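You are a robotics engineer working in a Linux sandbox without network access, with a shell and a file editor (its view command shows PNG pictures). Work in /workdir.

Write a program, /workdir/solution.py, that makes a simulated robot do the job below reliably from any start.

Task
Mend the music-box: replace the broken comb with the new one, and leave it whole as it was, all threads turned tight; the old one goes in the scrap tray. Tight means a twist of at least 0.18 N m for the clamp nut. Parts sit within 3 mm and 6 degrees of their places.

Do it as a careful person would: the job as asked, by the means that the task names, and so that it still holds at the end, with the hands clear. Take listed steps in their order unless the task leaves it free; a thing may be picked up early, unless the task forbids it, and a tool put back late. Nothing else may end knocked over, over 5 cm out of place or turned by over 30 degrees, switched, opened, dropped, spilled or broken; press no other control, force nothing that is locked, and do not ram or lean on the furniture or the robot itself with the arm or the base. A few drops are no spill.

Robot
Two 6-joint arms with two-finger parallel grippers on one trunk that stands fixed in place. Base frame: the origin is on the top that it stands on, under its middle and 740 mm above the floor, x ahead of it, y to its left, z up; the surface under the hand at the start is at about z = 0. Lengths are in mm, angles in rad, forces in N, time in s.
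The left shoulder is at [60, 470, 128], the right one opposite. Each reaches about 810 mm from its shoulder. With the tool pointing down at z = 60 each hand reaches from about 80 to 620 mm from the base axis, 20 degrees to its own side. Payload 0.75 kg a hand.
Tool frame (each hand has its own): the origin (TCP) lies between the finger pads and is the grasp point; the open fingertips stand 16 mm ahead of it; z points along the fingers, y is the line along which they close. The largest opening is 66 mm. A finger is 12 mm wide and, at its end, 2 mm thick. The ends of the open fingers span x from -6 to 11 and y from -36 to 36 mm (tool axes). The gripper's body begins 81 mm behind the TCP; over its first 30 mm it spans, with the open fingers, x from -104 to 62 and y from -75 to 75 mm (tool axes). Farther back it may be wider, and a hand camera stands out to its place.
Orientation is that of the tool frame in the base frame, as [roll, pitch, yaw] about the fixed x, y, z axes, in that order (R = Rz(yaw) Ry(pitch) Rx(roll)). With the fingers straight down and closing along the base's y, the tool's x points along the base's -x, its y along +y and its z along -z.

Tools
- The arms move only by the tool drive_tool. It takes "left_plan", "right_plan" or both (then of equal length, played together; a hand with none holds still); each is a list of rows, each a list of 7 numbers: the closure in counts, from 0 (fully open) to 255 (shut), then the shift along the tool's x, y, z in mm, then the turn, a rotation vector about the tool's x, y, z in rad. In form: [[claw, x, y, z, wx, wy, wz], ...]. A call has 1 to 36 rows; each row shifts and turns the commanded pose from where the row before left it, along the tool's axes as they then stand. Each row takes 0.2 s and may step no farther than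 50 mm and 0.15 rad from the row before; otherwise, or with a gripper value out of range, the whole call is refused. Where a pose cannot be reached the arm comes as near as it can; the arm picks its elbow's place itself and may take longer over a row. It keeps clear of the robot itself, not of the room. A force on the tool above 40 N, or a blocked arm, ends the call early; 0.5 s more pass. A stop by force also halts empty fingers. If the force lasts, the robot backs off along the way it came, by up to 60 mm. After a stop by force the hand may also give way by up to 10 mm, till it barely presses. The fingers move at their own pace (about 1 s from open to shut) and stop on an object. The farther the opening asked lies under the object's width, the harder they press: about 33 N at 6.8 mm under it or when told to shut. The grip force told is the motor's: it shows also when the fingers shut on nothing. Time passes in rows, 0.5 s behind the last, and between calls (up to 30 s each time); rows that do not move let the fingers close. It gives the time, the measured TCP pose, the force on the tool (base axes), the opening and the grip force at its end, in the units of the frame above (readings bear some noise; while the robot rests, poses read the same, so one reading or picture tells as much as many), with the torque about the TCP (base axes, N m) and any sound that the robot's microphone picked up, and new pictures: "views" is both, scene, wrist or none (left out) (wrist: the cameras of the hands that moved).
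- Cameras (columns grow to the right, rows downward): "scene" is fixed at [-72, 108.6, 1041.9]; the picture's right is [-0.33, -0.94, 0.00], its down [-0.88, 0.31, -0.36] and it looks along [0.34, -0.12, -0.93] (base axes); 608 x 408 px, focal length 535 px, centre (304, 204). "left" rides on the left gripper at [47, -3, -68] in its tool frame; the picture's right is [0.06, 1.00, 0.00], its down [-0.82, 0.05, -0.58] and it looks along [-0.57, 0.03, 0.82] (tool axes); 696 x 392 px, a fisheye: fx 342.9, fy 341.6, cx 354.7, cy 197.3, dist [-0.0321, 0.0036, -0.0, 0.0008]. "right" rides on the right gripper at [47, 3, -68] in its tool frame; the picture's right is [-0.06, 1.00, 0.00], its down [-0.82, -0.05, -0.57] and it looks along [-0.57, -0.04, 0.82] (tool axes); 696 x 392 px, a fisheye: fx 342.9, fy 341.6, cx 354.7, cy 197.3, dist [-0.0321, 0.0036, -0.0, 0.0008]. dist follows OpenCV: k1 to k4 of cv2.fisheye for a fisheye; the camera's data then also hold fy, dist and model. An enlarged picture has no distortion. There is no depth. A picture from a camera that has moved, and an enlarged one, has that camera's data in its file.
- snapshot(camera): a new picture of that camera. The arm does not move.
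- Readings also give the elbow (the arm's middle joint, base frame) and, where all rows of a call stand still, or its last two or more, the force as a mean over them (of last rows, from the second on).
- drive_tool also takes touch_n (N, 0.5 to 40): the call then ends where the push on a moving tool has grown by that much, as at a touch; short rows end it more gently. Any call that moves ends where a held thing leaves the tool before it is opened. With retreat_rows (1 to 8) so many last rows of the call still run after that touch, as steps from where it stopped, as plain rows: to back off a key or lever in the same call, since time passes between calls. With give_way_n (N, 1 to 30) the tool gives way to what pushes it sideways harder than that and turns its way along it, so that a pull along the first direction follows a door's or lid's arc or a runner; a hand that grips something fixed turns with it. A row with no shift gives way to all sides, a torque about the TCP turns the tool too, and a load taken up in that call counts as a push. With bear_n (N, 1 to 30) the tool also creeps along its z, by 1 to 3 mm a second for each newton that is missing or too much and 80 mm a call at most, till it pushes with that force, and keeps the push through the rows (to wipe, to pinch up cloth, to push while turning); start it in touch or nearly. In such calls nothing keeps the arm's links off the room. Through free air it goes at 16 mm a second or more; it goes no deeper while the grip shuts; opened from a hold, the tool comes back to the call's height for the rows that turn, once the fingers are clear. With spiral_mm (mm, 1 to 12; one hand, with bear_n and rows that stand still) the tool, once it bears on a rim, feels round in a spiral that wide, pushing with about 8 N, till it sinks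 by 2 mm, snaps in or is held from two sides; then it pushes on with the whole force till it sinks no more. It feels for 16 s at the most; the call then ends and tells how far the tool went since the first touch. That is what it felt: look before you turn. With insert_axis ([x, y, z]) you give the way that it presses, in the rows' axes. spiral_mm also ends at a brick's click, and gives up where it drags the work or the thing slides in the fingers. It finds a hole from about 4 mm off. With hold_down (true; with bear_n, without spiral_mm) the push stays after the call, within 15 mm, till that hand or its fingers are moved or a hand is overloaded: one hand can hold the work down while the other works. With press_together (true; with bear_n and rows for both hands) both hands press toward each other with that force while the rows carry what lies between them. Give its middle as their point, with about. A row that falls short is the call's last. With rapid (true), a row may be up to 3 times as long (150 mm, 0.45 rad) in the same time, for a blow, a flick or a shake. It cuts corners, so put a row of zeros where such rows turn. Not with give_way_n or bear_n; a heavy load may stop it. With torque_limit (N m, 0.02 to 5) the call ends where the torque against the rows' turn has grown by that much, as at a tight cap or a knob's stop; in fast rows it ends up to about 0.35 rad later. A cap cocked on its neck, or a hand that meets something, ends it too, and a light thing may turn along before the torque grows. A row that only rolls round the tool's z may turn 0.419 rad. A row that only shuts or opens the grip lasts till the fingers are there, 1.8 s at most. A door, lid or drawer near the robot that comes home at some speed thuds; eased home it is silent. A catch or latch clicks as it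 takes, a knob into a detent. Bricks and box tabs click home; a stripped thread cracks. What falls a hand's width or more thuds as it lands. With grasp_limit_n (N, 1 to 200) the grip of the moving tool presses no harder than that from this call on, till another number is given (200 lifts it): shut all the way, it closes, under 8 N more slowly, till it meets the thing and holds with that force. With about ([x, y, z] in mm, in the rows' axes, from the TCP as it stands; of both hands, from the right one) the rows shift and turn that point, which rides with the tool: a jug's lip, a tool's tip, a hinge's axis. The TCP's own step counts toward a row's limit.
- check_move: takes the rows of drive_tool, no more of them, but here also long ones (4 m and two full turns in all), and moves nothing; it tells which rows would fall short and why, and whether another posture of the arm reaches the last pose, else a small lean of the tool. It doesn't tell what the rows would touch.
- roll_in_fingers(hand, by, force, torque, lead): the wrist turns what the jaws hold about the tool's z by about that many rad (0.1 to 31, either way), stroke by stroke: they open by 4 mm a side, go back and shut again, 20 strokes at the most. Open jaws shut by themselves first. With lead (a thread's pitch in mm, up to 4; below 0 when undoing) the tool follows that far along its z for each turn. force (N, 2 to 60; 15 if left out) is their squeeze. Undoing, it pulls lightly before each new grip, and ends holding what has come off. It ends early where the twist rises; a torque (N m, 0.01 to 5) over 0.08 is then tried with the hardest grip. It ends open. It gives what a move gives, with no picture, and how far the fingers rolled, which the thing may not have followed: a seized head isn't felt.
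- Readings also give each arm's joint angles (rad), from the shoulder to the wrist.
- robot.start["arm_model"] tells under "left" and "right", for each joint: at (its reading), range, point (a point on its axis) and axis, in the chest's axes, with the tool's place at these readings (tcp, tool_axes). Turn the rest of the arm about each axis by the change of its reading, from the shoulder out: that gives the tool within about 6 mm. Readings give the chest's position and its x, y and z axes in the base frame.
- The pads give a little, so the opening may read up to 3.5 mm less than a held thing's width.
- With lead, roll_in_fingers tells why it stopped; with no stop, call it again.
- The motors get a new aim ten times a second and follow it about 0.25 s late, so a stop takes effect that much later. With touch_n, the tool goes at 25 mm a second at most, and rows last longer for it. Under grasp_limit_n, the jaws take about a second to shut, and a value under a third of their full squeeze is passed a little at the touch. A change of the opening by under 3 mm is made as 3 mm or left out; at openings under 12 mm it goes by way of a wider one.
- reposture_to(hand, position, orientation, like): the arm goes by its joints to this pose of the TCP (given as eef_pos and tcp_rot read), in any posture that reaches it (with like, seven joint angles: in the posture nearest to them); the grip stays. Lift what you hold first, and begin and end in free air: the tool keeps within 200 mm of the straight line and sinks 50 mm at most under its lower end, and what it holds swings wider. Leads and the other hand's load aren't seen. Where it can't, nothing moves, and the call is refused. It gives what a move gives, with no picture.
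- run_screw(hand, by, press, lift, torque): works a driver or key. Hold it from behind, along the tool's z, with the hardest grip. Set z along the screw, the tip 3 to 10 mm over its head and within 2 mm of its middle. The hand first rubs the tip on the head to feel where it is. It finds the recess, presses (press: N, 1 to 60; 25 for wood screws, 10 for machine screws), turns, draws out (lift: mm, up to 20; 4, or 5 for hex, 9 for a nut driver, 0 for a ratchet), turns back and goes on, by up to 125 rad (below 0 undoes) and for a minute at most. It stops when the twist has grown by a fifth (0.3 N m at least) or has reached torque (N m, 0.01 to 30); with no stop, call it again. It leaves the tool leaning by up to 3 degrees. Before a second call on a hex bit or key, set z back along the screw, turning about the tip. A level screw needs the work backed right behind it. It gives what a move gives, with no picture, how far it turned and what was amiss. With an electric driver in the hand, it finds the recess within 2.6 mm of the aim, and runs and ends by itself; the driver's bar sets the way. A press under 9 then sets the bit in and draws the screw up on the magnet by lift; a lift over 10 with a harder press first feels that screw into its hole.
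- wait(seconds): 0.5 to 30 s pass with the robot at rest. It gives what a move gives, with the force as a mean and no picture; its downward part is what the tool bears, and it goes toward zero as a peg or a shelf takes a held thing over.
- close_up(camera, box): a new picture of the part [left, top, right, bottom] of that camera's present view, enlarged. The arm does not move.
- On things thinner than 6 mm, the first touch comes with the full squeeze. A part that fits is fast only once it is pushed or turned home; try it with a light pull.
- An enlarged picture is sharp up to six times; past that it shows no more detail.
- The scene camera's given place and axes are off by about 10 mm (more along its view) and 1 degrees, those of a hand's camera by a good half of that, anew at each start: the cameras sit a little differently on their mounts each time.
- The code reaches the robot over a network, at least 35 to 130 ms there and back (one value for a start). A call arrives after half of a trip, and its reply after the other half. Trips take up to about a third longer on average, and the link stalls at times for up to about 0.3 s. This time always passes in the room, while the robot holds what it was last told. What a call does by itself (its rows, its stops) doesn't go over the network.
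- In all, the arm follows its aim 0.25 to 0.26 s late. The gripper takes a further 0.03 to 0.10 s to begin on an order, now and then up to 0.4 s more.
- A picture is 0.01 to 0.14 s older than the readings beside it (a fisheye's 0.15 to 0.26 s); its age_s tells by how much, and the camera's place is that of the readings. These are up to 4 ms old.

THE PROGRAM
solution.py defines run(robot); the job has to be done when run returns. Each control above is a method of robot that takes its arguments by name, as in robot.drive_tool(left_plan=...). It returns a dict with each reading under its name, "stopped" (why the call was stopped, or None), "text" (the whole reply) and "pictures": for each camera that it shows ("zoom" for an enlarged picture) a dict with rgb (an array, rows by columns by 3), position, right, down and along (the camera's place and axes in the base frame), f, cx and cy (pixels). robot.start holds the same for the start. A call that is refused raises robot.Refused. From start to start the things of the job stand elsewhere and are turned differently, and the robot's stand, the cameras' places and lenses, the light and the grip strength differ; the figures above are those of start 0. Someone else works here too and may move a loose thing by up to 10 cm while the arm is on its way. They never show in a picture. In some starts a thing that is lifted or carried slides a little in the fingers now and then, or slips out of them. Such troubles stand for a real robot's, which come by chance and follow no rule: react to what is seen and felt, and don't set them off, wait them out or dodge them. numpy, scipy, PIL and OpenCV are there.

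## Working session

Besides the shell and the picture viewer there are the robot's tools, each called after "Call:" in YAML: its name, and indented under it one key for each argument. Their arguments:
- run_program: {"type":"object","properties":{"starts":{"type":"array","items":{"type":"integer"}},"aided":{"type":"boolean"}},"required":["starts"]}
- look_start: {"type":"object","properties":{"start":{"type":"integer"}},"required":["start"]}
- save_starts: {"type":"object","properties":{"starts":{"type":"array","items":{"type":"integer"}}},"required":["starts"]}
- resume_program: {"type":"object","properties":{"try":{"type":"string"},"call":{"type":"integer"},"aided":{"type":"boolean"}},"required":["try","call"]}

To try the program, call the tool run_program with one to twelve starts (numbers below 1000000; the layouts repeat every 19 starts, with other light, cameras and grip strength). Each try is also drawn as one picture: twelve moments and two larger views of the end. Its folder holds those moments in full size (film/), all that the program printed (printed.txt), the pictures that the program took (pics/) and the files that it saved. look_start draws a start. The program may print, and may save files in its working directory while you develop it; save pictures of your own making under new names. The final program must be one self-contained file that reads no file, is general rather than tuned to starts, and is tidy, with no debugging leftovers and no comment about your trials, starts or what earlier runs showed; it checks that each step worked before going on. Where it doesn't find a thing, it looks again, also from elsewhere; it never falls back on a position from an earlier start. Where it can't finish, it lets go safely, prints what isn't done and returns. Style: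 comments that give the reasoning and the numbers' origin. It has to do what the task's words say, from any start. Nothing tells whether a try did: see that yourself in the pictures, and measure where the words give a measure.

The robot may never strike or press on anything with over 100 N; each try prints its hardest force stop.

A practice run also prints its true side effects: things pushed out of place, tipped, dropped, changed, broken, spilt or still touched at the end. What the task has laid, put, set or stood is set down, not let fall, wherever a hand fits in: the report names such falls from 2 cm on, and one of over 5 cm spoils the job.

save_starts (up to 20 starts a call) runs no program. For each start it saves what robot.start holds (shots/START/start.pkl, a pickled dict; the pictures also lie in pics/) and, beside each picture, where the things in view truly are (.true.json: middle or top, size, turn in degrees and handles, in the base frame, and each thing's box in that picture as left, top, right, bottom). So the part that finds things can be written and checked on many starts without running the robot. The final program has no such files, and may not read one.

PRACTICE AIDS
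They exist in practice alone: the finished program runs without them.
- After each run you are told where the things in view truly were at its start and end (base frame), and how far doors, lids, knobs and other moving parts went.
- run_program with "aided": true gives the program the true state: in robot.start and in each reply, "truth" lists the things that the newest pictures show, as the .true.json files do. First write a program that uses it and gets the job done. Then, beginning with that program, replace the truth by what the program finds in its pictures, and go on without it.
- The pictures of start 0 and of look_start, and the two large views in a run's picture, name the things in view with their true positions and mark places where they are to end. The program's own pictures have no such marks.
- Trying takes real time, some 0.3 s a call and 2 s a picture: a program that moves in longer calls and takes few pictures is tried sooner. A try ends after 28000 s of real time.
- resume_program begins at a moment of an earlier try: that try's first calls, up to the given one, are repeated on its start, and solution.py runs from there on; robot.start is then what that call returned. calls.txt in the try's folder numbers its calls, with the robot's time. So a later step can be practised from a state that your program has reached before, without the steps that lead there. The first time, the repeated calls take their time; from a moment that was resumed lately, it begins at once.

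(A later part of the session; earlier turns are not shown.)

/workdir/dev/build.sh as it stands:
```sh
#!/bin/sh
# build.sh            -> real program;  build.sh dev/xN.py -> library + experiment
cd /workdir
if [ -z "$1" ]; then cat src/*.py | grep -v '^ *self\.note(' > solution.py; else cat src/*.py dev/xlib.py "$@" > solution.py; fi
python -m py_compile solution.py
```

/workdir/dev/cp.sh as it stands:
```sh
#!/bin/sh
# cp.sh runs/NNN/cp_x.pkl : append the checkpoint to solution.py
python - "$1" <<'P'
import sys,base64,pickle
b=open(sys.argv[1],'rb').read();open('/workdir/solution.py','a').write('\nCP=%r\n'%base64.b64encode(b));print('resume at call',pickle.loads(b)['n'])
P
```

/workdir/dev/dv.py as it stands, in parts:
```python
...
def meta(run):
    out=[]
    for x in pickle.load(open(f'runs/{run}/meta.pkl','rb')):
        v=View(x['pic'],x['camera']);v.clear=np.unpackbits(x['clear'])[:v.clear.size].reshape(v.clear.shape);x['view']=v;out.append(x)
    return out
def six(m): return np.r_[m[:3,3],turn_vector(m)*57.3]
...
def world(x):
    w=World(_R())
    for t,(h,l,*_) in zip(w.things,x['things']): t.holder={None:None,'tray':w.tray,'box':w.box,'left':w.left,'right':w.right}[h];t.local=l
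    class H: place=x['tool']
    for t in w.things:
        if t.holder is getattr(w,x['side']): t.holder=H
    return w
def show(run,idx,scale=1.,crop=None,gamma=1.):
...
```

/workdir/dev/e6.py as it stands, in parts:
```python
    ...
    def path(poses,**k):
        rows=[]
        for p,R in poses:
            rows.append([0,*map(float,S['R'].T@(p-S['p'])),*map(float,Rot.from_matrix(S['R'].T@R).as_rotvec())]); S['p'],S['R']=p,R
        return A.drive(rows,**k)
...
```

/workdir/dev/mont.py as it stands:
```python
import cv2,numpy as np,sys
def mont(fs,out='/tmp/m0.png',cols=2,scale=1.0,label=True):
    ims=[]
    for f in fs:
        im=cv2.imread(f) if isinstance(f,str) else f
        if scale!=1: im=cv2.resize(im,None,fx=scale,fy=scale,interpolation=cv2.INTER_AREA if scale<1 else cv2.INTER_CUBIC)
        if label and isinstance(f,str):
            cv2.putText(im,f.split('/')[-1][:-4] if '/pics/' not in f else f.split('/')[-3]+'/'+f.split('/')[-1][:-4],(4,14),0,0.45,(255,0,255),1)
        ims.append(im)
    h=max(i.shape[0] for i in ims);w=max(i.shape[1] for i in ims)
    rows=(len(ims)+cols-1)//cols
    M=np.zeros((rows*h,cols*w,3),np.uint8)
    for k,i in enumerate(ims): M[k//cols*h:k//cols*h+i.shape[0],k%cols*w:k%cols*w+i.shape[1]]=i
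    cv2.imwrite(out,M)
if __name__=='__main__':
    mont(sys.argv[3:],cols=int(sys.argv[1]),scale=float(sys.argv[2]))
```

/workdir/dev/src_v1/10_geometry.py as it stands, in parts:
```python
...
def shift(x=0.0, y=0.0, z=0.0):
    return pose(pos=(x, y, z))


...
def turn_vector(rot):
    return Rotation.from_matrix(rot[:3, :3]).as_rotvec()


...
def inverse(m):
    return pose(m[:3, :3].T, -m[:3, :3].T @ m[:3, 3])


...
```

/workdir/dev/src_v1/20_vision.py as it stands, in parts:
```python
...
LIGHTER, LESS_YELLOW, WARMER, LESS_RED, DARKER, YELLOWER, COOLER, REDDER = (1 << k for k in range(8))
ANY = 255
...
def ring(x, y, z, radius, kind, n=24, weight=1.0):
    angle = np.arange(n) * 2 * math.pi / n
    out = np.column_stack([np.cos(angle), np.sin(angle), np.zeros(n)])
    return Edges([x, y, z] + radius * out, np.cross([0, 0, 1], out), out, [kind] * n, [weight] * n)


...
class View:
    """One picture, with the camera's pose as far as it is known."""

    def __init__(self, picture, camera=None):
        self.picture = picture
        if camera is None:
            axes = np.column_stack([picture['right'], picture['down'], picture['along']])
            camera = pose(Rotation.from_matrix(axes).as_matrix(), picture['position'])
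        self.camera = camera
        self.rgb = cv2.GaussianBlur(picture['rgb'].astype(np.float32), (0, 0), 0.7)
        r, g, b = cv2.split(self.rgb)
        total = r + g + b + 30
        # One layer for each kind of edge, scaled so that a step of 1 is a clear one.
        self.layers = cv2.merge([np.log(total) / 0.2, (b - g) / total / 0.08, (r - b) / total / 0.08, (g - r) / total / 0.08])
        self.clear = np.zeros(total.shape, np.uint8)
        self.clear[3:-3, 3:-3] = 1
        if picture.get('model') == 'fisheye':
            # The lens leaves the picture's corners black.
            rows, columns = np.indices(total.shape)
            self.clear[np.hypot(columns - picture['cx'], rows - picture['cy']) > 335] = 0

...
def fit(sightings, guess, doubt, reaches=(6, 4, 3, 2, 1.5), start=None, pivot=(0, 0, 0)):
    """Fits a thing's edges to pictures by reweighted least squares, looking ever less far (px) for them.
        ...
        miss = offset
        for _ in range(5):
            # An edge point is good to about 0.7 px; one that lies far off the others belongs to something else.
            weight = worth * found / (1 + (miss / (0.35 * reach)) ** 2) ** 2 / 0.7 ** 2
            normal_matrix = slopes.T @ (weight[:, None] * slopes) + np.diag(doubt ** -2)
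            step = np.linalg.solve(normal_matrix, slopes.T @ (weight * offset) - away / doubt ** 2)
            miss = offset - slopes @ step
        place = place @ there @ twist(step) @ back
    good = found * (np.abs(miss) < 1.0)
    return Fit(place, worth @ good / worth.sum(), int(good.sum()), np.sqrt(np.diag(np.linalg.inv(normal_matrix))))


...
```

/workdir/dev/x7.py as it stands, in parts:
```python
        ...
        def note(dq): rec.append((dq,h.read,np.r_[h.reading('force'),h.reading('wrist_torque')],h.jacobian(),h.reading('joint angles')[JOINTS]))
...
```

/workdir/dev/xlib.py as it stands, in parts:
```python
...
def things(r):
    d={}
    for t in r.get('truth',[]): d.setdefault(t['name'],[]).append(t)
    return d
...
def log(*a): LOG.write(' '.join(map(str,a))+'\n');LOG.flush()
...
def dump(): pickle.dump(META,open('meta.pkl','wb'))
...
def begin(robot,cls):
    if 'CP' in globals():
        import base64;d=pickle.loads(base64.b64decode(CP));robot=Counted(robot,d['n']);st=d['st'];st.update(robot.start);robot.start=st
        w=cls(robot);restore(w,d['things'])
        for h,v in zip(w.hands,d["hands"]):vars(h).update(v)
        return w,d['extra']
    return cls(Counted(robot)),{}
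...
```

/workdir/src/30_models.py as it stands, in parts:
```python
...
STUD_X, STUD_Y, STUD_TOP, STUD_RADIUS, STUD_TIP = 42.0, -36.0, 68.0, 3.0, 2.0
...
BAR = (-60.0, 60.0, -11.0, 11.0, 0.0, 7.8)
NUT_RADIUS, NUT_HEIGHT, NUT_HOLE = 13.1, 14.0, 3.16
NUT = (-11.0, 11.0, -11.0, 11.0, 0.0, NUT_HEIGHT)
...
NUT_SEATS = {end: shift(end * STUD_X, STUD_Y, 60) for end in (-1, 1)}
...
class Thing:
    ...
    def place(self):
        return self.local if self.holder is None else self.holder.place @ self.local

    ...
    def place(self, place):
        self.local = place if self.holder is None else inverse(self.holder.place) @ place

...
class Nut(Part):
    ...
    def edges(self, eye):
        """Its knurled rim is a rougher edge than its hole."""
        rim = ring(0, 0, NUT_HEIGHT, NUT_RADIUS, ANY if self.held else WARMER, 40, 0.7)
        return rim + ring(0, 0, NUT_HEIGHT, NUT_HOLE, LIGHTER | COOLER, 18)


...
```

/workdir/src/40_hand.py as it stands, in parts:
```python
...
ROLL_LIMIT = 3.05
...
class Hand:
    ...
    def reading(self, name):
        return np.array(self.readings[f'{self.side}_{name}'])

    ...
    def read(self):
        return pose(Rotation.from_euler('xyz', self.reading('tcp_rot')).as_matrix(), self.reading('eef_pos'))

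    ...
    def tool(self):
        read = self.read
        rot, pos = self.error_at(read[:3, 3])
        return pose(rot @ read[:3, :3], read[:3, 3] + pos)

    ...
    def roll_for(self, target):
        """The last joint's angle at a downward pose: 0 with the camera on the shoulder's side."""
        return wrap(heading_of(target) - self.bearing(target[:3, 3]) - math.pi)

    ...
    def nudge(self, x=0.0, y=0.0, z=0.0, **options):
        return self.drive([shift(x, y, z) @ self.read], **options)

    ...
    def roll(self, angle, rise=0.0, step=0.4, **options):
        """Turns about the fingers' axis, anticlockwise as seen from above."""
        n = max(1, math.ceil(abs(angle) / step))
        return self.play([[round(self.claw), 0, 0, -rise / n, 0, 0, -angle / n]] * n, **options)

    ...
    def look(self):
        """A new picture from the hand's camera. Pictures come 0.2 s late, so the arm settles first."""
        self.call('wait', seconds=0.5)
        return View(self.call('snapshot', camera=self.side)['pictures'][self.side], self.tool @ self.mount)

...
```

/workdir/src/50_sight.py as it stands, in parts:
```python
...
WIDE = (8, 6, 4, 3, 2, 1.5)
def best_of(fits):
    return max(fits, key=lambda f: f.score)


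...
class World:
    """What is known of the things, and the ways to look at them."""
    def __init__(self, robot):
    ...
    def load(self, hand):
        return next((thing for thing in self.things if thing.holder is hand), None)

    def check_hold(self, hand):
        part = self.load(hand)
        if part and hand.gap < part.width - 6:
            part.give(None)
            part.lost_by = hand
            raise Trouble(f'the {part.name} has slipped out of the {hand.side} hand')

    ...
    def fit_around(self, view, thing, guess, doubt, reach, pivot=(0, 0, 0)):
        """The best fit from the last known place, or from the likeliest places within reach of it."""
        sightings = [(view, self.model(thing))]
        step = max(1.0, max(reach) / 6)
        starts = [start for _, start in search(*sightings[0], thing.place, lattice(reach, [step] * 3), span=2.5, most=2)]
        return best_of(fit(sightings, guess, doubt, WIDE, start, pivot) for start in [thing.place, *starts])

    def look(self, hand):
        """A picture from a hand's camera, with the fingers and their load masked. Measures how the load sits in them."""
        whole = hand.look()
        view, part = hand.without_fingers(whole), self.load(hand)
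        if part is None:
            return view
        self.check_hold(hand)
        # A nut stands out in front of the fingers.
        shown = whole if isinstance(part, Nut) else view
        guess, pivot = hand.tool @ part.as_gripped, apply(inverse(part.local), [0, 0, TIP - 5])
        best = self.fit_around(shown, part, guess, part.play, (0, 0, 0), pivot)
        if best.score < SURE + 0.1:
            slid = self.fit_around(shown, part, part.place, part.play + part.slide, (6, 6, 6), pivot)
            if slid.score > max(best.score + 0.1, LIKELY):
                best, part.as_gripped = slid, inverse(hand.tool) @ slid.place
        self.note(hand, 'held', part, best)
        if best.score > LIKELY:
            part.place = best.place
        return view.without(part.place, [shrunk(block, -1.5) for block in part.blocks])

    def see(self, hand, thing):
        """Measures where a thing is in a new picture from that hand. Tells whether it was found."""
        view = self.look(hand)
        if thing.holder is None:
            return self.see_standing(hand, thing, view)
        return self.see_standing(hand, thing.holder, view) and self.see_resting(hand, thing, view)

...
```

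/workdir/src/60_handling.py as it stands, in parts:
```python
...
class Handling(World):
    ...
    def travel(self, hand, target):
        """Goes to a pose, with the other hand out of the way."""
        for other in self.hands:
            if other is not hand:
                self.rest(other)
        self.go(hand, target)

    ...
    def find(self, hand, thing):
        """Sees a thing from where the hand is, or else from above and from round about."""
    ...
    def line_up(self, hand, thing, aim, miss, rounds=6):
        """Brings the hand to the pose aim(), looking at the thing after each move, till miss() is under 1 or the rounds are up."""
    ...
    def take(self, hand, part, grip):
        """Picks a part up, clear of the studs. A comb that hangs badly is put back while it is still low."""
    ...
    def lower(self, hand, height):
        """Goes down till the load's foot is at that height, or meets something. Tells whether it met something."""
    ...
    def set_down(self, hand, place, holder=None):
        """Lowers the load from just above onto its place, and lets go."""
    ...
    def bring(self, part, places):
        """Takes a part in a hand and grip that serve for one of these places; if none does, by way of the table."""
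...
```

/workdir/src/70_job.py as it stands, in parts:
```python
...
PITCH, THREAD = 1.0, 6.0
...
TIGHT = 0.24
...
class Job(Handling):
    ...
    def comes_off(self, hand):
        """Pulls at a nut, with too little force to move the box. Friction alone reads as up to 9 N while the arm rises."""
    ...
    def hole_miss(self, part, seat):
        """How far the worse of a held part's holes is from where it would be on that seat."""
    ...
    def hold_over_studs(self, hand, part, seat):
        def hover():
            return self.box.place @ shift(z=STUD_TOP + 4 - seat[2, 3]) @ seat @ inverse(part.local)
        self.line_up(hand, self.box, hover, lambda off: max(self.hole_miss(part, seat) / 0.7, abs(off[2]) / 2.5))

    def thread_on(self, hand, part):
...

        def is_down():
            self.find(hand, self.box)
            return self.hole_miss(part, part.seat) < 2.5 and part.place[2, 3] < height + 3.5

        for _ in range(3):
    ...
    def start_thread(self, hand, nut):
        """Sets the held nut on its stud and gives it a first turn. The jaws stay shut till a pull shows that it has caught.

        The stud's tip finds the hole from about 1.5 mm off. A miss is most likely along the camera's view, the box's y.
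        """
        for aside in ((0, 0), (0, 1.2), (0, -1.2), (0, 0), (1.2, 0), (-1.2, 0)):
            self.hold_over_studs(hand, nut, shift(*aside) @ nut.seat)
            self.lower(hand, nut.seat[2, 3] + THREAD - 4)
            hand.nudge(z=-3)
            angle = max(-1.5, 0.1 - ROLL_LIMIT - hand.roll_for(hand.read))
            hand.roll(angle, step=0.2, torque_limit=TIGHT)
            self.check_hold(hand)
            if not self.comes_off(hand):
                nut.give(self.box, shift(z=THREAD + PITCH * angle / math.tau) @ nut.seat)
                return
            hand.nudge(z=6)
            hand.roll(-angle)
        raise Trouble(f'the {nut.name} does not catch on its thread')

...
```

View /tmp/m0.png

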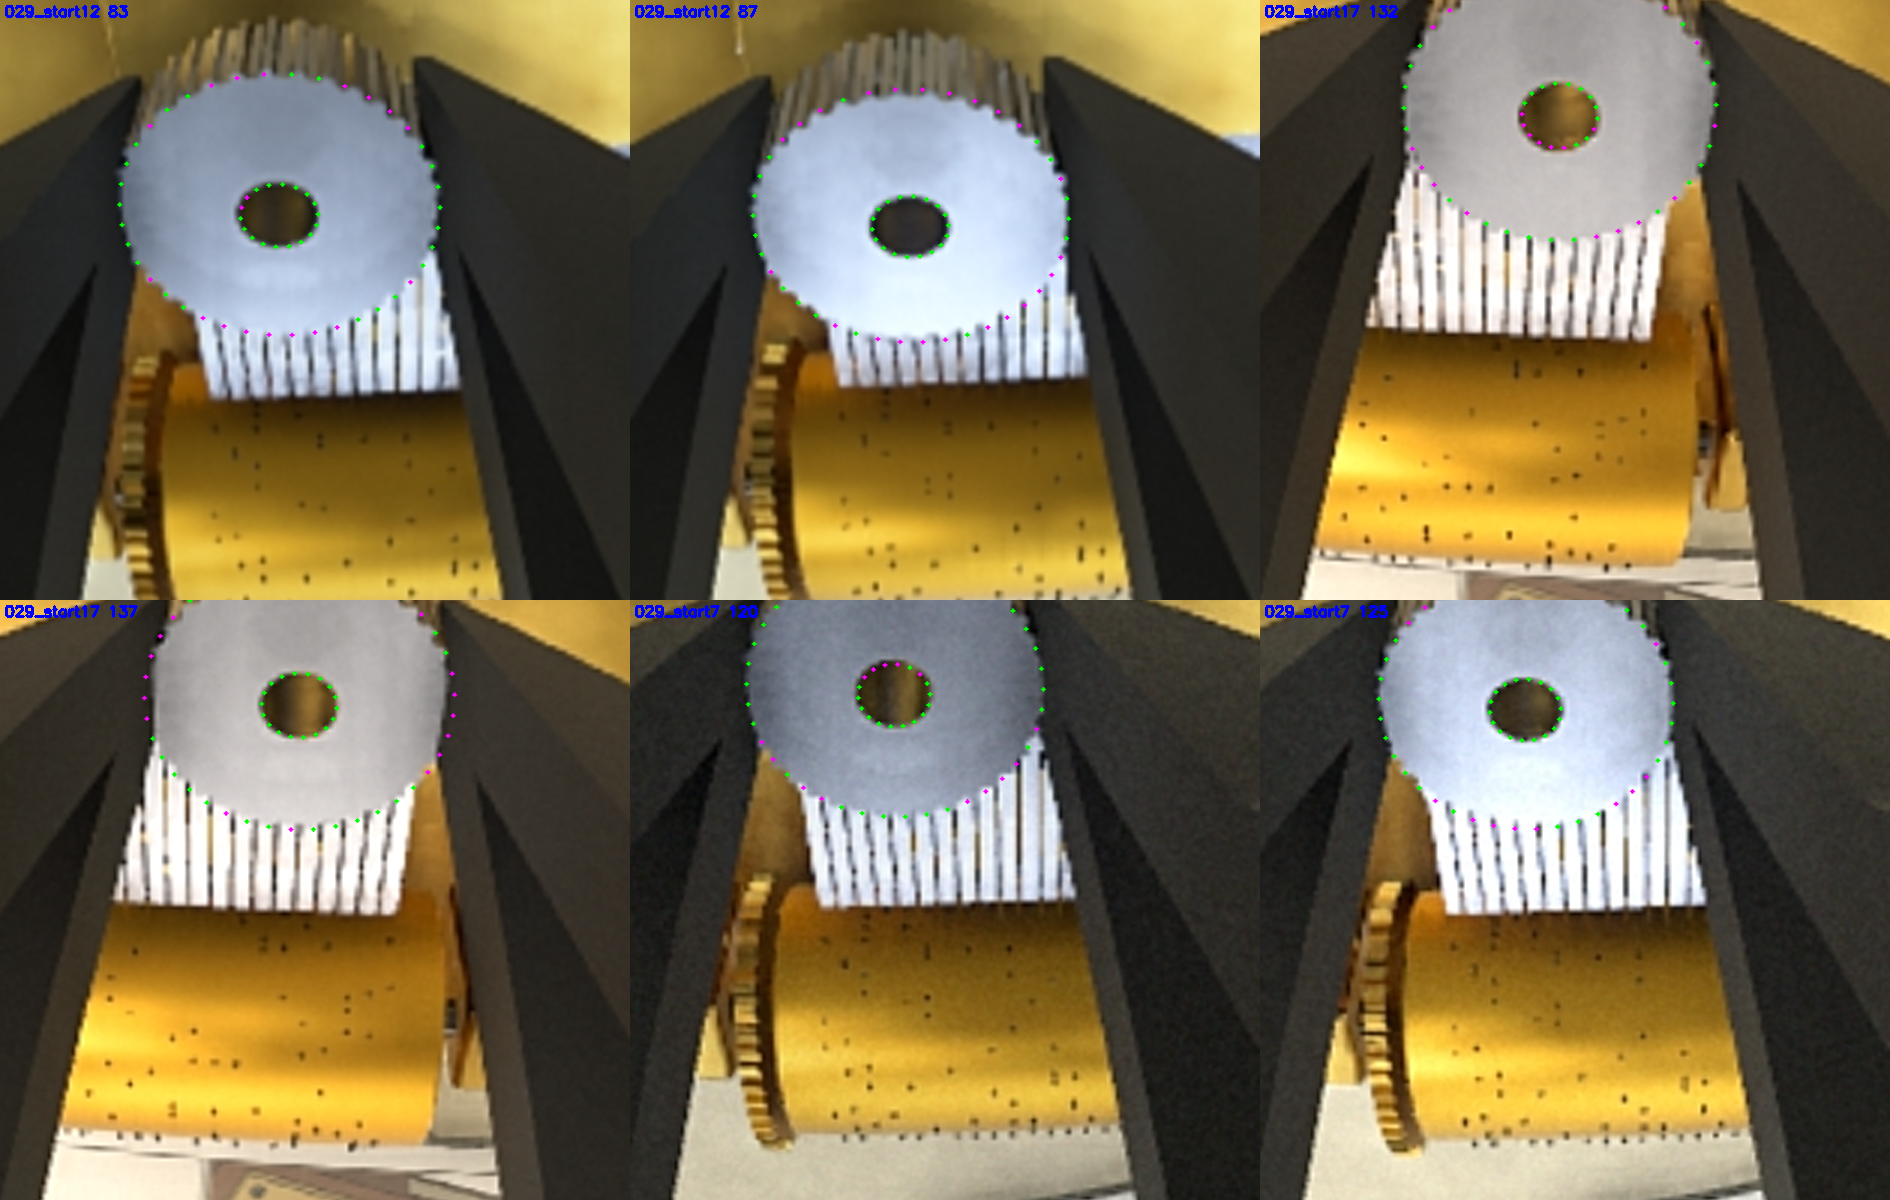

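```bash
cd /workdir; cat > dev/x18.py <<'P'
import traceback
def run(robot):
    w,X=begin(robot,Job);nut=w.nuts[1];rng=np.random.default_rng(int(w.box.place[0,3]))
    def T(h):
        c=[t for t in h.readings['truth'] if t['name']=='clamp nut'];t=min(c,key=lambda t:np.linalg.norm(np.array(t['centre'])-h.tool[:3,3]))
        return f"z{t['centre'][2]-67:.0f} t{t['tilt']}"
    def miss(): return (inverse(w.box.place@nut.seat)@nut.place)[:3,3].round(1)
    try:
        hand,grip,seat=w.bring(nut,[w.box.place@nut.seat])
        w.travel(hand,shift(z=28)@seat@inverse(nut.local))
        for k in range(14):
            aside=[(0,0),(0,1),(0,-1),(1,0),(0,1.8),(0,-1.8),(-1.8,0)][k%7];press=[0,2][k//7]
            w.hold_over_studs(hand,nut,shift(*aside)@nut.seat);o=[aside,press,'hover',miss(),T(hand)]
            w.lower(hand,nut.seat[2,3]+THREAD-4);o+=['touch',miss(),f"F{hand.reading('force')[2]}"]
            w.see(hand,w.box);o+=['seen',miss(),T(hand)]
            if press: hand.nudge(z=-press)
            angle=max(-1.5,0.1-ROLL_LIMIT-hand.roll_for(hand.read))
            hand.roll(angle,step=.2,torque_limit=TIGHT);w.check_hold(hand);hand.look();o+=['rolled',miss()[2],T(hand)]
            off=w.comes_off(hand);o+=['MISS' if off else 'caught']
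            if off: hand.nudge(z=6);hand.roll(-angle)
            else:
                hand.nudge(z=3);hand.roll(-angle+.9,rise=.4,step=.2,torque_limit=TIGHT)
                if not w.comes_off(hand): print(*o,'stuck');break
                hand.nudge(z=6);hand.roll(-.9)
            w.look(hand);o+=[T(hand)]
            # straighten it on the bar
            spot=shift(14,STUD_Y,60)
            w.line_up(hand,w.box,lambda:shift(z=14)@w.box.place@spot@inverse(nut.local),lambda off:np.abs(off/[2,2,5,.03,.03,.3]).max())
            w.set_down(hand,w.box.place@spot,w.box);w.find(hand,nut);o+=['bar',T(hand)]
            w.take(hand,nut,grip);o+=[T(hand)]
            print(*o)
    except Exception as e: print('CRASH',repr(e),*o);log(traceback.format_exc())
    finally: dump()
P
sh dev/build.sh dev/x18.py; sh dev/cp.sh runs/029_start12/cp_7.pkl; python - <<'P'
import pickle
for k in (1,5,6): print(k,pickle.load(open(f'/workdir/runs/029_start{k}/cp_7.pkl','rb'))['n'])
P
```

```text
resume at call 383
1 375
5 372
6 430
```

Call:
resume_program:
  try: "029_start12"
  call: 383
  aided: true

```text
start 12: the program ran to its end; ended at 1685 s after 957 calls; force stops 0; side effects: mbox nut is still touched; picture: runs/032_start12/film.png
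truly, at the start (base frame, mm): musical box middle [213.0, -53.0, 40.0], turned -124.0 degrees; new comb middle [338.0, -339.0, 5.0], turned -47.0 degrees; clamp bar middle [183.0, -33.0, 56.0], turned -124.0 degrees; clamp nut middle [206.0, 2.0, 67.0], turned -124.0 degrees; clamp nut middle [159.0, -68.0, 67.0], turned -124.0 degrees; broken comb middle [200.0, -45.0, 47.0], turned -124.0 degrees; scrap tray inside top [354.0, 283.0, 4.0], turned -86.0 degrees; scrap tray middle [354.0, 283.0, 13.0], turned -86.0 degrees; leaflet middle [616.0, 15.0, 133.0], turned -97.0 degrees
truly, at the end (base frame, mm): musical box middle [207.0, -55.0, 40.0], turned -119.0 degrees; new comb middle [195.0, -48.0, 47.0], turned -119.0 degrees; clamp bar middle [176.0, -38.0, 56.0], turned -119.0 degrees; clamp nut middle [223.0, 45.0, 33.0], turned -97.0 degrees; clamp nut middle [170.0, -50.0, 83.0], turned 166.0 degrees; broken comb middle [364.0, 278.0, 9.0], turned -85.0 degrees; scrap tray inside top [354.0, 283.0, 4.0], turned -86.0 degrees; scrap tray middle [354.0, 283.0, 13.0], turned -86.0 degrees; leaflet middle [616.0, 15.0, 133.0], turned -97.0 degrees
(0, 0) 0 hover [-0.2 -0.8 12. ] z11 t0 touch [-0.1 -1.3  6.8] F-3.3 seen [0.  0.9 5.1] z6 t0 rolled 4.9 z6 t0 caught z19 t1 bar z0 t0 z17 t0
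(0, 1) 0 hover [-0.6  1.4 11.4] z12 t1 touch [-0.2  0.8  4.8] F0.0 seen [0.6 1.  5.1] z6 t0 rolled 4.9 z6 t0 caught z16 t1 bar z0 t0 z14 t0
(0, -1) 0 hover [-0.  -1.5 12.2] z12 t1 touch [ 0.1 -1.7  6.6] F-1.2 seen [0.6 0.8 5.8] z7 t0 rolled 6.4 z7 t0 MISS z17 t2 bar z0 t0 z16 t0
(1, 0) 0 hover [ 0.5  0.2 11.6] z12 t1 touch [0.4 0.7 5.4] F0.1 seen [0.6 0.6 5.8] z6 t0 rolled 5.8 z6 t0 caught z16 t1 bar z0 t0 z15 t0
(0, 1.8) 0 hover [-0.5  1.5 10.4] z11 t0 touch [0.  1.5 5.1] F0.6 seen [0.6 0.7 5.7] z6 t0 rolled 5.5 z6 t0 caught z16 t1 bar z0 t0 z14 t0
(0, -1.8) 0 hover [-0.5 -2.4 12.4] z12 t0 touch [-0.9 -2.4  8. ] F-0.1 seen [ 0.7 -2.1  8.2] z8 t0 rolled 8.3 z8 t0 MISS z17 t2 bar z0 t0 z15 t0
(-1.8, 0) 0 hover [-2.1 -0.1 10.5] z10 t0 touch [-2.4 -0.5  8.6] F0.7 seen [-1.1 -0.   8.8] z8 t0 rolled 8.9 z8 t0 MISS z16 t2 bar z0 t0 z15 t0
(0, 0) 2 hover [-0.5 -0.5 12.7] z12 t0 touch [-0.  -0.1  6.7] F1.4 seen [0.2 0.5 5.4] z6 t0 rolled 5.2 z6 t0 caught z17 t1 bar z0 t0 z15 t0
(0, 1) 2 hover [ 0.4  0.5 10.8] z10 t0 touch [ 0.1 -0.1  6.6] F0.8 seen [ 0.5 -0.2  6.7] z6 t0 rolled 6.6 z6 t0 caught z16 t2 bar z0 t0 z15 t0
(0, -1) 2 hover [ 0.5 -1.5 12.1] z11 t0 touch [ 0.2 -2.   7. ] F-1.3 seen [0.5 0.7 5.5] z6 t0 rolled 5.4 z6 t0 caught z16 t1 bar z0 t0 z15 t1
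(1, 0) 2 hover [ 0.8 -0.5 12.5] z12 t0 touch [ 0.4 -0.4  6.7] F-2.3 seen [ 0.4 -0.3  7.1] z6 t0 rolled 6.7 z6 t0 caught z19 t1 bar z0 t0 z15 t0
(0, 1.8) 2 hover [ 0.5  1.8 11.7] z12 t1 touch [0.6 1.6 5. ] F-1.3 seen [0.8 0.3 6.5] z6 t0 rolled 5.8 z6 t0 caught z19 t1 bar z0 t0 z15 t0
(0, -1.8) 2 hover [-0.5 -2.  12.2] z13 t1 touch [-0.2 -2.   7.1] F-0.5 seen [ 1.2 -1.6  7.2] z8 t1 rolled 7.1 z8 t1 MISS z19 t2 bar z0 t0 z16 t0
(-1.8, 0) 2 hover [-2.6  0.3 11.6] z12 t1 touch [-2.   0.7  7.7] F0.1 seen [-2.   0.5  7.7] z8 t1 rolled 8.0 z8 t0 MISS z18 t2 bar z0 t0 z16 t0
```

```bash
cd /workdir
cat > dev/nb3.py <<'P'
exec(open('dev/dv.py').read())
import os
if not os.path.exists('/tmp/nb3.pkl'):
  cases=[]
  for run in ['runs/032_start12']+sorted(glob.glob('runs/027_*'))+sorted(glob.glob('runs/025_*')):
    run=run[5:]
    if not os.path.exists(f'runs/{run}/meta.pkl'): continue
    M=pickle.load(open(f'runs/{run}/meta.pkl','rb'))
    for i,x in enumerate(M):
        if 'things' not in x: continue
        F={k:(p,s) for k,p,s in x['fits']}
        for k in(5,6):
            if k in F and 0 in F and x['things'][k][0] in('left','right'):
                l=(inverse(F[0][0])@F[k][0])[:3,3]
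                t=min((t for t in x['truth'] or [] if t['name']=='clamp nut'),key=lambda t:np.linalg.norm(np.array(t['centre'])-x['tool'][:3,3]),default=None)
                if abs(abs(l[0])-42)<2.5 and abs(l[1]+36)<2.5 and l[2]<68 and t and t['centre'][2]<73.5 and t['tilt']<2: cases.append((run,i,k,F[0][0],F[k][0],x))
    del M
  pickle.dump(cases,open('/tmp/nb3.pkl','wb'))
cases=pickle.load(open('/tmp/nb3.pkl','rb'));V=[]
for run,i,k,p,q,x in cases:
    v=View(x['pic'],x['camera']);v.clear=np.unpackbits(x['clear'])[:v.clear.size].reshape(v.clear.shape);V.append((View(x['pic'],x['camera']),v))
def bench(edges,tilt=.015,show=False):
    out=[]
    for (run,i,k,p,q,x),(whole,v) in zip(cases,V):
        seat=NUT_SEATS[-1 if k==5 else 1]
        f=fit([(whole,edges)],q,[2,1.5,2.5,tilt,tilt,.01],WIDE,pivot=(0,0,9))
        m=(inverse(p)@f.place)[:3,3]-seat[:3,3];out.append(np.r_[m,turn_vector(inverse(p)@f.place)[:2]*57,f.score])
        if show: print(run,i,k,out[-1])
    o=np.array(out);print('mean',o.mean(0),'sd',o.std(0))
hole=ring(0,0,14,NUT_HOLE,LIGHTER|COOLER,18)
bench(lambda e:ring(0,0,14,13.1,ANY,40,.7)+hole,show=True)
for R in(12.9,13.1):
  for lim in(14,11.8,11):
    for tilt in(.015,.1):
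        r=ring(0,0,14,R,ANY,100,.3);r=r[abs(r.points[:,0])<lim];print(R,lim,tilt,end=' ');bench(lambda e:r+hole,tilt)
P
python dev/nb3.py
```

```text
032_start12 11 6 [0.04 1.07 4.96 0.55 0.24 0.56]
032_start12 28 6 [ 0.64  1.1   4.92 -0.43 -0.33  0.63]
032_start12 63 6 [ 0.7   0.68  5.76  0.6  -0.48  0.57]
032_start12 81 6 [ 0.63  0.89  5.45  0.52 -0.13  0.66]
032_start12 133 6 [ 0.24  0.5   5.47 -0.02  0.02  0.68]
032_start12 151 6 [ 0.44 -0.2   6.75  0.05  0.17  0.47]
032_start12 168 6 [ 0.47  0.83  5.36 -0.16  0.76  0.65]
032_start12 185 6 [ 0.39 -0.44  7.24 -0.08  0.31  0.5 ]
032_start12 202 6 [ 0.81  0.25  6.55  0.38 -0.51  0.57]
027_start0 79 6 [ 0.04  1.23  5.33 -0.4  -0.16  0.65]
027_start0 92 5 [ 0.48  1.35  4.92  1.4  -1.89  0.6 ]
027_start13 90 6 [ 0.35  1.69  5.43 -0.56 -0.3   0.65]
027_start13 102 5 [-0.04 -1.43  7.76 -0.18  0.28  0.44]
027_start13 103 5 [ 0.42 -0.78  7.24 -0.66  0.66  0.48]
027_start13 108 5 [-0.4  -1.76  7.4  -1.31  1.99  0.53]
027_start13 115 5 [ 0.03 -1.52  7.76 -0.75  0.48  0.5 ]
027_start13 126 5 [ 0.12 -0.22  5.93 -0.02 -0.38  0.57]
027_start15 95 6 [ 0.23 -0.01  5.75 -0.15 -0.08  0.57]
027_start15 112 5 [ 0.39 -0.93  7.07 -2.8   0.95  0.65]
027_start17 99 6 [ 0.23  0.38  5.63  0.34 -0.66  0.62]
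027_start3 99 6 [ 0.   -0.84  7.05 -0.64  0.11  0.56]
027_start3 112 5 [0.16 0.47 4.69 0.56 0.13 0.58]
027_start4 75 6 [0.2  0.92 4.81 0.14 0.25 0.57]
027_start4 88 5 [-0.01  0.48  5.21  1.17 -0.18  0.59]
027_start6 85 6 [ 0.61 -0.    5.43 -0.31 -0.15  0.58]
mean [ 0.29  0.15  5.99 -0.11  0.04  0.58] sd [0.28 0.93 0.98 0.81 0.67 0.06]
12.9 14 0.015 mean [ 0.25 -0.21  6.55 -0.05  0.09  0.65] sd [0.27 0.85 0.85 0.74 0.62 0.05]
12.9 14 0.1 mean [0.19 0.2  6.38 1.15 0.34 0.66] sd [0.25 0.79 0.74 1.19 0.75 0.05]
12.9 11.8 0.015 mean [ 0.24 -0.45  6.92 -0.09  0.06  0.65] sd [0.25 0.83 0.81 0.74 0.63 0.03]
12.9 11.8 0.1 mean [ 0.31 -0.16  6.78  0.72 -0.22  0.64] sd [0.27 0.86 0.85 1.13 0.83 0.04]
12.9 11 0.015 mean [ 0.24 -0.45  6.92 -0.09  0.08  0.65] sd [0.26 0.83 0.84 0.73 0.64 0.03]
12.9 11 0.1 mean [ 0.23 -0.16  6.75  0.63  0.14  0.65] sd [0.27 0.87 0.87 1.08 0.95 0.03]
13.1 14 0.015 mean [ 0.28  0.24  5.86 -0.08  0.07  0.64] sd [0.28 0.93 0.94 0.77 0.64 0.07]
13.1 14 0.1 mean [0.29 0.58 5.74 0.98 0.1  0.63] sd [0.3  0.96 0.94 1.29 0.81 0.06]
13.1 11.8 0.015 mean [ 0.24 -0.32  6.7  -0.13  0.05  0.61] sd [0.25 0.82 0.77 0.77 0.63 0.04]
13.1 11.8 0.1 mean [ 0.39 -0.16  6.57  0.16 -0.52  0.62] sd [0.3  0.88 0.84 1.14 0.92 0.04]
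13.1 11 0.015 mean [ 0.24 -0.35  6.76 -0.13  0.05  0.61] sd [0.25 0.81 0.78 0.77 0.65 0.04]
13.1 11 0.1 mean [ 0.41 -0.22  6.64  0.08 -0.62  0.62] sd [0.32 0.86 0.81 1.1  1.06 0.04]
```

```bash
cd /workdir; python - <<'P'
exec(open('dev/dv.py').read())
ims=show('032_start12',[11,185],1.35)+show('027_start13',[90,102],1.35)
mont(ims,cols=2)
M=meta('032_start12')
P
grep -E "#(9|10|11|12|183|184|185) " runs/032_start12/log.txt | cut -c1-170
```

```text
  #9 t=623 held r right nut 0.62 n=44 [ 0.4  0.2 -1.3  0.3  0.5 -0. ] gap 23.7
  #9 t=623 see r music-box 0.83 n=299 d [ 0.1  0.2 -0.2 -0.1  0.1 -0.1] tcp [ 42.1 -37.4  93.1] sp [0.17 0.11 0.09]
  #10 t=627 held r right nut 0.51 n=37 [-0.9  0.   0.6  0.3  0.8 -0. ] gap 23.7
  #10 t=627 see r music-box 0.80 n=283 d [ 0.1 -0.1  0.1  0.1 -0.   0. ] tcp [ 41.8 -36.   91.9] sp [0.16 0.1  0.09]
  #11 t=631 held r right nut 0.59 n=42 [ 1.   0.1 -1.   0.3  0.7 -0. ] gap 23.5
  #11 t=631 see r music-box 0.80 n=277 d [ 0.   0.3 -0.2 -0.  -0.1 -0.1] tcp [ 42.  -36.2  86.6] sp [0.16 0.1  0.09]
  #183 t=1387 held r right nut 0.56 n=40 [ 0.1  0.  -0.3 -0.4  0.1 -0. ] gap 23.7
  #183 t=1387 see r music-box 0.87 n=337 d [-0.1  0.4 -0.  -0.2  0.  -0.1] tcp [ 40.3 -37.5 105.6] sp [0.16 0.12 0.1 ]
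  #184 t=1392 held r right nut 0.53 n=38 [-0.2 -0.   0.3 -0.2 -0.  -0. ] gap 23.7
  #184 t=1392 see r music-box 0.86 n=306 d [ 0.2  0.  -0.1  0.1  0.  -0.1] tcp [ 42.9 -36.2  92.7] sp [0.16 0.1  0.09]
  #185 t=1395 held r right nut 0.50 n=36 [-0.2 -0.   0.2 -0.1  0.  -0. ] gap 23.7
  #185 t=1395 see r music-box 0.82 n=274 d [-0.3 -0.1  0.2  0.   0.1 -0. ] tcp [ 42.5 -36.1  87.4] sp [0.16 0.09 0.09]
```

View /tmp/m0.png

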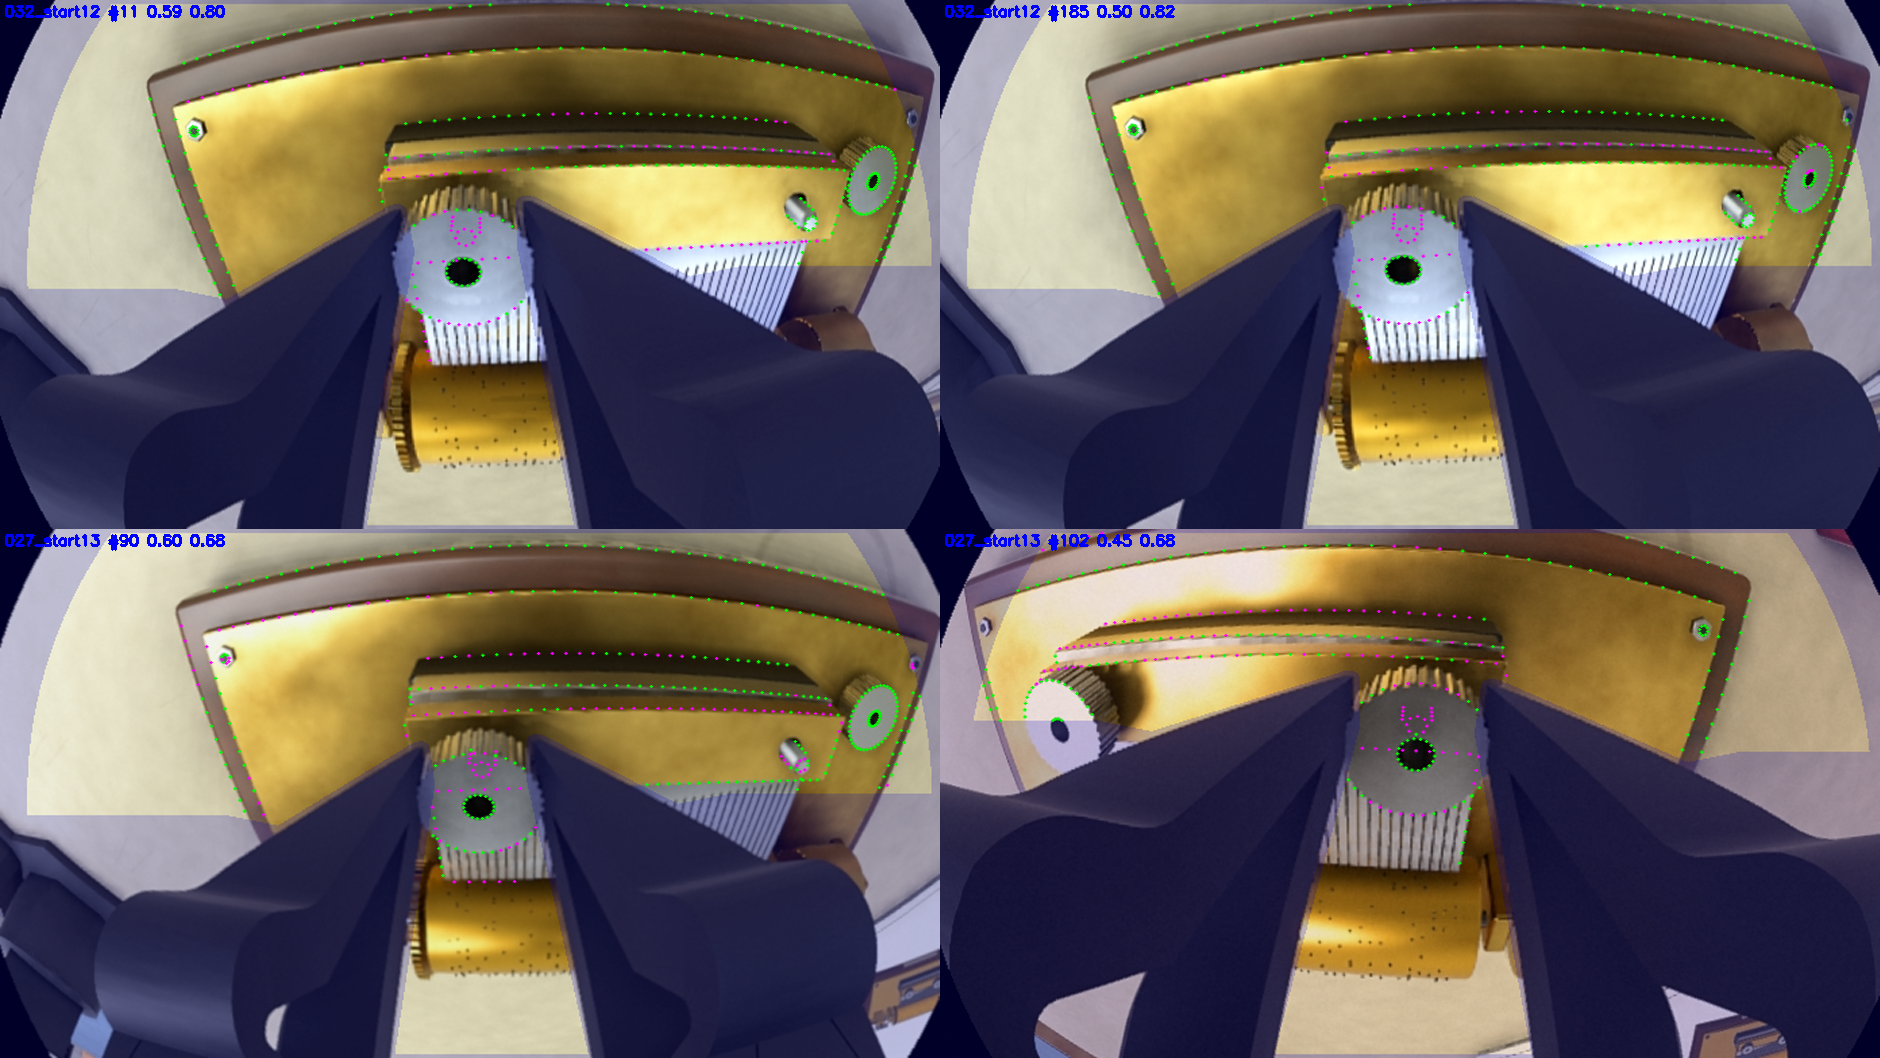

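```bash
cd /workdir; python - <<'P'
s=open('dev/nb3.py').read()
s=s[:s.index("hole=ring")]
s=s.replace("def bench(edges,tilt=.015,show=False):","def bench(edges,tilt=.015,show=False,blur=0,reaches=WIDE):").replace("f=fit([(whole,edges)],q,[2,1.5,2.5,tilt,tilt,.01],WIDE,pivot=(0,0,9))","""wb=whole
        if blur:
            pic=dict(x['pic']);pic['rgb']=cv2.GaussianBlur(pic['rgb'].astype(np.float32),(0,0),blur);wb=View(pic,x['camera'])
        f=fit([(wb,edges),(whole,lambda e:hole)],q,[2,1.5,2.5,tilt,tilt,.01],reaches,pivot=(0,0,9))""")
s+='''
hole=ring(0,0,14,NUT_HOLE,LIGHTER|COOLER,18)
for blur in(0,1.5,2.5):
  for lim in(14,11.3):
    for reaches in(WIDE,(8,6,5,5)):
        r=ring(0,0,14,13.0,ANY,100,.3);r=r[abs(r.points[:,0])<lim];print(blur,lim,reaches[-1],end=' ');bench(lambda e:r,.01,blur=blur,reaches=reaches)
'''
open('dev/nb4.py','w').write(s)
P
python dev/nb4.py
```

```text
0 14 1.5 mean [ 0.27  0.    6.2  -0.11  0.08  0.65] sd [0.28 0.9  0.92 0.76 0.64 0.07]
0 14 5 mean [0.24 0.02 6.29 0.12 0.1  0.62] sd [0.26 0.7  0.59 0.68 0.59 0.06]
0 11.3 1.5 mean [ 0.23 -0.44  6.9  -0.13  0.06  0.63] sd [0.25 0.81 0.79 0.76 0.65 0.04]
0 11.3 5 mean [ 0.23 -0.47  6.95 -0.19  0.08  0.6 ] sd [0.25 0.8  0.74 0.71 0.62 0.04]
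1.5 14 1.5 mean [ 0.26 -0.01  6.23 -0.12  0.06  0.63] sd [0.27 0.85 0.85 0.75 0.65 0.09]
1.5 14 5 mean [0.25 0.12 6.13 0.14 0.07 0.65] sd [0.26 0.62 0.49 0.65 0.61 0.07]
1.5 11.3 1.5 mean [ 0.24 -0.27  6.61 -0.15  0.07  0.63] sd [0.26 0.83 0.76 0.75 0.65 0.05]
1.5 11.3 5 mean [ 0.24 -0.29  6.68 -0.18  0.08  0.63] sd [0.26 0.74 0.66 0.69 0.63 0.06]
2.5 14 1.5 mean [ 0.27 -0.01  6.23 -0.12  0.05  0.6 ] sd [0.27 0.79 0.74 0.75 0.65 0.09]
2.5 14 5 mean [ 0.28  0.21  5.96  0.09 -0.    0.62] sd [0.27 0.58 0.43 0.67 0.6  0.07]
2.5 11.3 1.5 mean [ 0.24 -0.21  6.53 -0.17  0.06  0.6 ] sd [0.26 0.79 0.75 0.74 0.65 0.07]
2.5 11.3 5 mean [ 0.26 -0.2   6.5  -0.24  0.01  0.61] sd [0.26 0.67 0.57 0.7  0.6  0.06]
```

```bash
cd /workdir; python - <<'P'
def rep(f,a,b):
    s=open(f).read();assert s.count(a)==1,(f,a,s.count(a));open(f,'w').write(s.replace(a,b))
rep('src/20_vision.py',"def __init__(self, picture, camera=None):","def __init__(self, picture, camera=None, blur=0.7):")
rep('src/20_vision.py',"(0, 0), 0.7)","(0, 0), blur)")
rep('src/20_vision.py',"good = found * (np.abs(miss) < 1.0)","good = found * (np.abs(miss) < reach / 1.5)")
rep('src/30_models.py',"""        \"\"\"Its knurled rim is a rougher edge than its hole.\"\"\"
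        rim = ring(0, 0, NUT_HEIGHT, NUT_RADIUS, ANY if self.held else WARMER, 40, 0.7)
""","""        \"\"\"Its knurled rim is a rougher edge than its hole.\"\"\"
        rim = ring(0, 0, NUT_HEIGHT, NUT_RADIUS, ANY if self.held else WARMER, 100, 0.3)
""")
rep('src/30_models.py',"NUT_RADIUS, NUT_HEIGHT, NUT_HOLE = 13.1,","NUT_RADIUS, NUT_HEIGHT, NUT_HOLE = 13.05,")
rep('src/50_sight.py',"""        return best_of(fit(sightings, guess, doubt, WIDE, start, pivot) for start in [thing.place, *starts])
""","""        # Close to the camera a nut's knurls are 3 px deep, and its rim is their mean.
        reaches = (8, 6, 5, 5) if isinstance(thing, Nut) and thing.held else WIDE
        return best_of(fit(sightings, guess, doubt, reaches, start, pivot) for start in [thing.place, *starts])
""")
rep('src/50_sight.py',"""        # A nut stands out in front of the fingers.
        shown = whole if isinstance(part, Nut) else view
""","""        # A nut stands out in front of the fingers. A blur evens out its knurls.
        shown = View(whole.picture, whole.camera, blur=2.0) if isinstance(part, Nut) else view
""")
rep('src/70_job.py',"""        def is_down():
            self.find(hand, self.box)
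            return self.hole_miss(part, part.seat) < 2.5 and part.place[2, 3] < height + 3.5
""","""        def is_down():
            self.see(hand, self.box)
            return self.hole_miss(part, part.seat) < 2.5 and part.place[2, 3] < height + 3.5
""")
s=open('src/70_job.py').read()
a=s.index("        The stud's tip finds the hole");b=s.index("            angle = max(-1.5")
s=s[:a]+"""        The stud's tip finds the hole from 2 mm off. A miss is most likely along the camera's view, the box's y.
        \"\"\"
        for aside in ((0, 0), (0, 1.2), (0, -1.2), (0, 0), (1.2, 0), (-1.2, 0)):
            self.hold_over_studs(hand, nut, shift(*aside) @ nut.seat)
            self.lower(hand, nut.seat[2, 3] + THREAD - 4)
            # A nut that stands on the stud's tip is 2 mm higher than one that has gone on. Pressing would cock it.
            self.see(hand, self.box)
            self.note(hand, 'touch', nut, (inverse(self.box.place @ nut.seat) @ nut.place)[:3, 3])
            if nut.place[2, 3] > nut.seat[2, 3] + THREAD + 1.7:
                hand.nudge(z=8)
                continue
            hand.nudge(z=-2)
"""+s[b:]
open('src/70_job.py','w').write(s)
P
cat > /tmp/t.py <<'P'
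exec(open('dev/dv.py').read())
import time
World.note=lambda *a:None
M=meta('032_start12');o=[]
for i in list(range(5,13))+list(range(178,187)):
    x=M[i];w=world(x);nut=w.things[6]
    if x['things'][6][0]!='right': continue
    q=[p for k,p,_ in x['fits'] if k==6][0]
    f=w.fit_around(View(x['pic'],x['camera'],2.0),nut,q,nut.play,(0,0,0),(0,0,9))
    print(i,six(inverse(x['tool'])@q)[:3],six(inverse(x['tool'])@f.place)[:3],round(f.score,2))
P
python /tmp/t.py
```

```text
5 [-0.33 -0.08 21.56] [-0.1  -0.06 21.09] 0.89
6 [-0.2  -0.09 21.43] [-0.19  0.   21.17] 0.91
7 [-0.49 -0.14 21.6 ] [-0.27 -0.08 21.21] 0.89
8 [-0.64 -0.11 21.96] [-0.31 -0.13 21.2 ] 0.82
9 [-0.63 -0.08 21.79] [-0.3  -0.08 21.16] 0.8
10 [ 0.67  0.09 19.91] [-0.34  0.02 20.98] 0.81
11 [-1.29 -0.01 21.48] [-1.2  -0.07 21.17] 0.76Traceback (most recent call last):
  File "/tmp/t.py", line 6, in <module>
    x=M[i];w=world(x);nut=w.things[6]
             ~~~~~^^^
  File "<string>", line 78, in world
KeyError: 'things'
```

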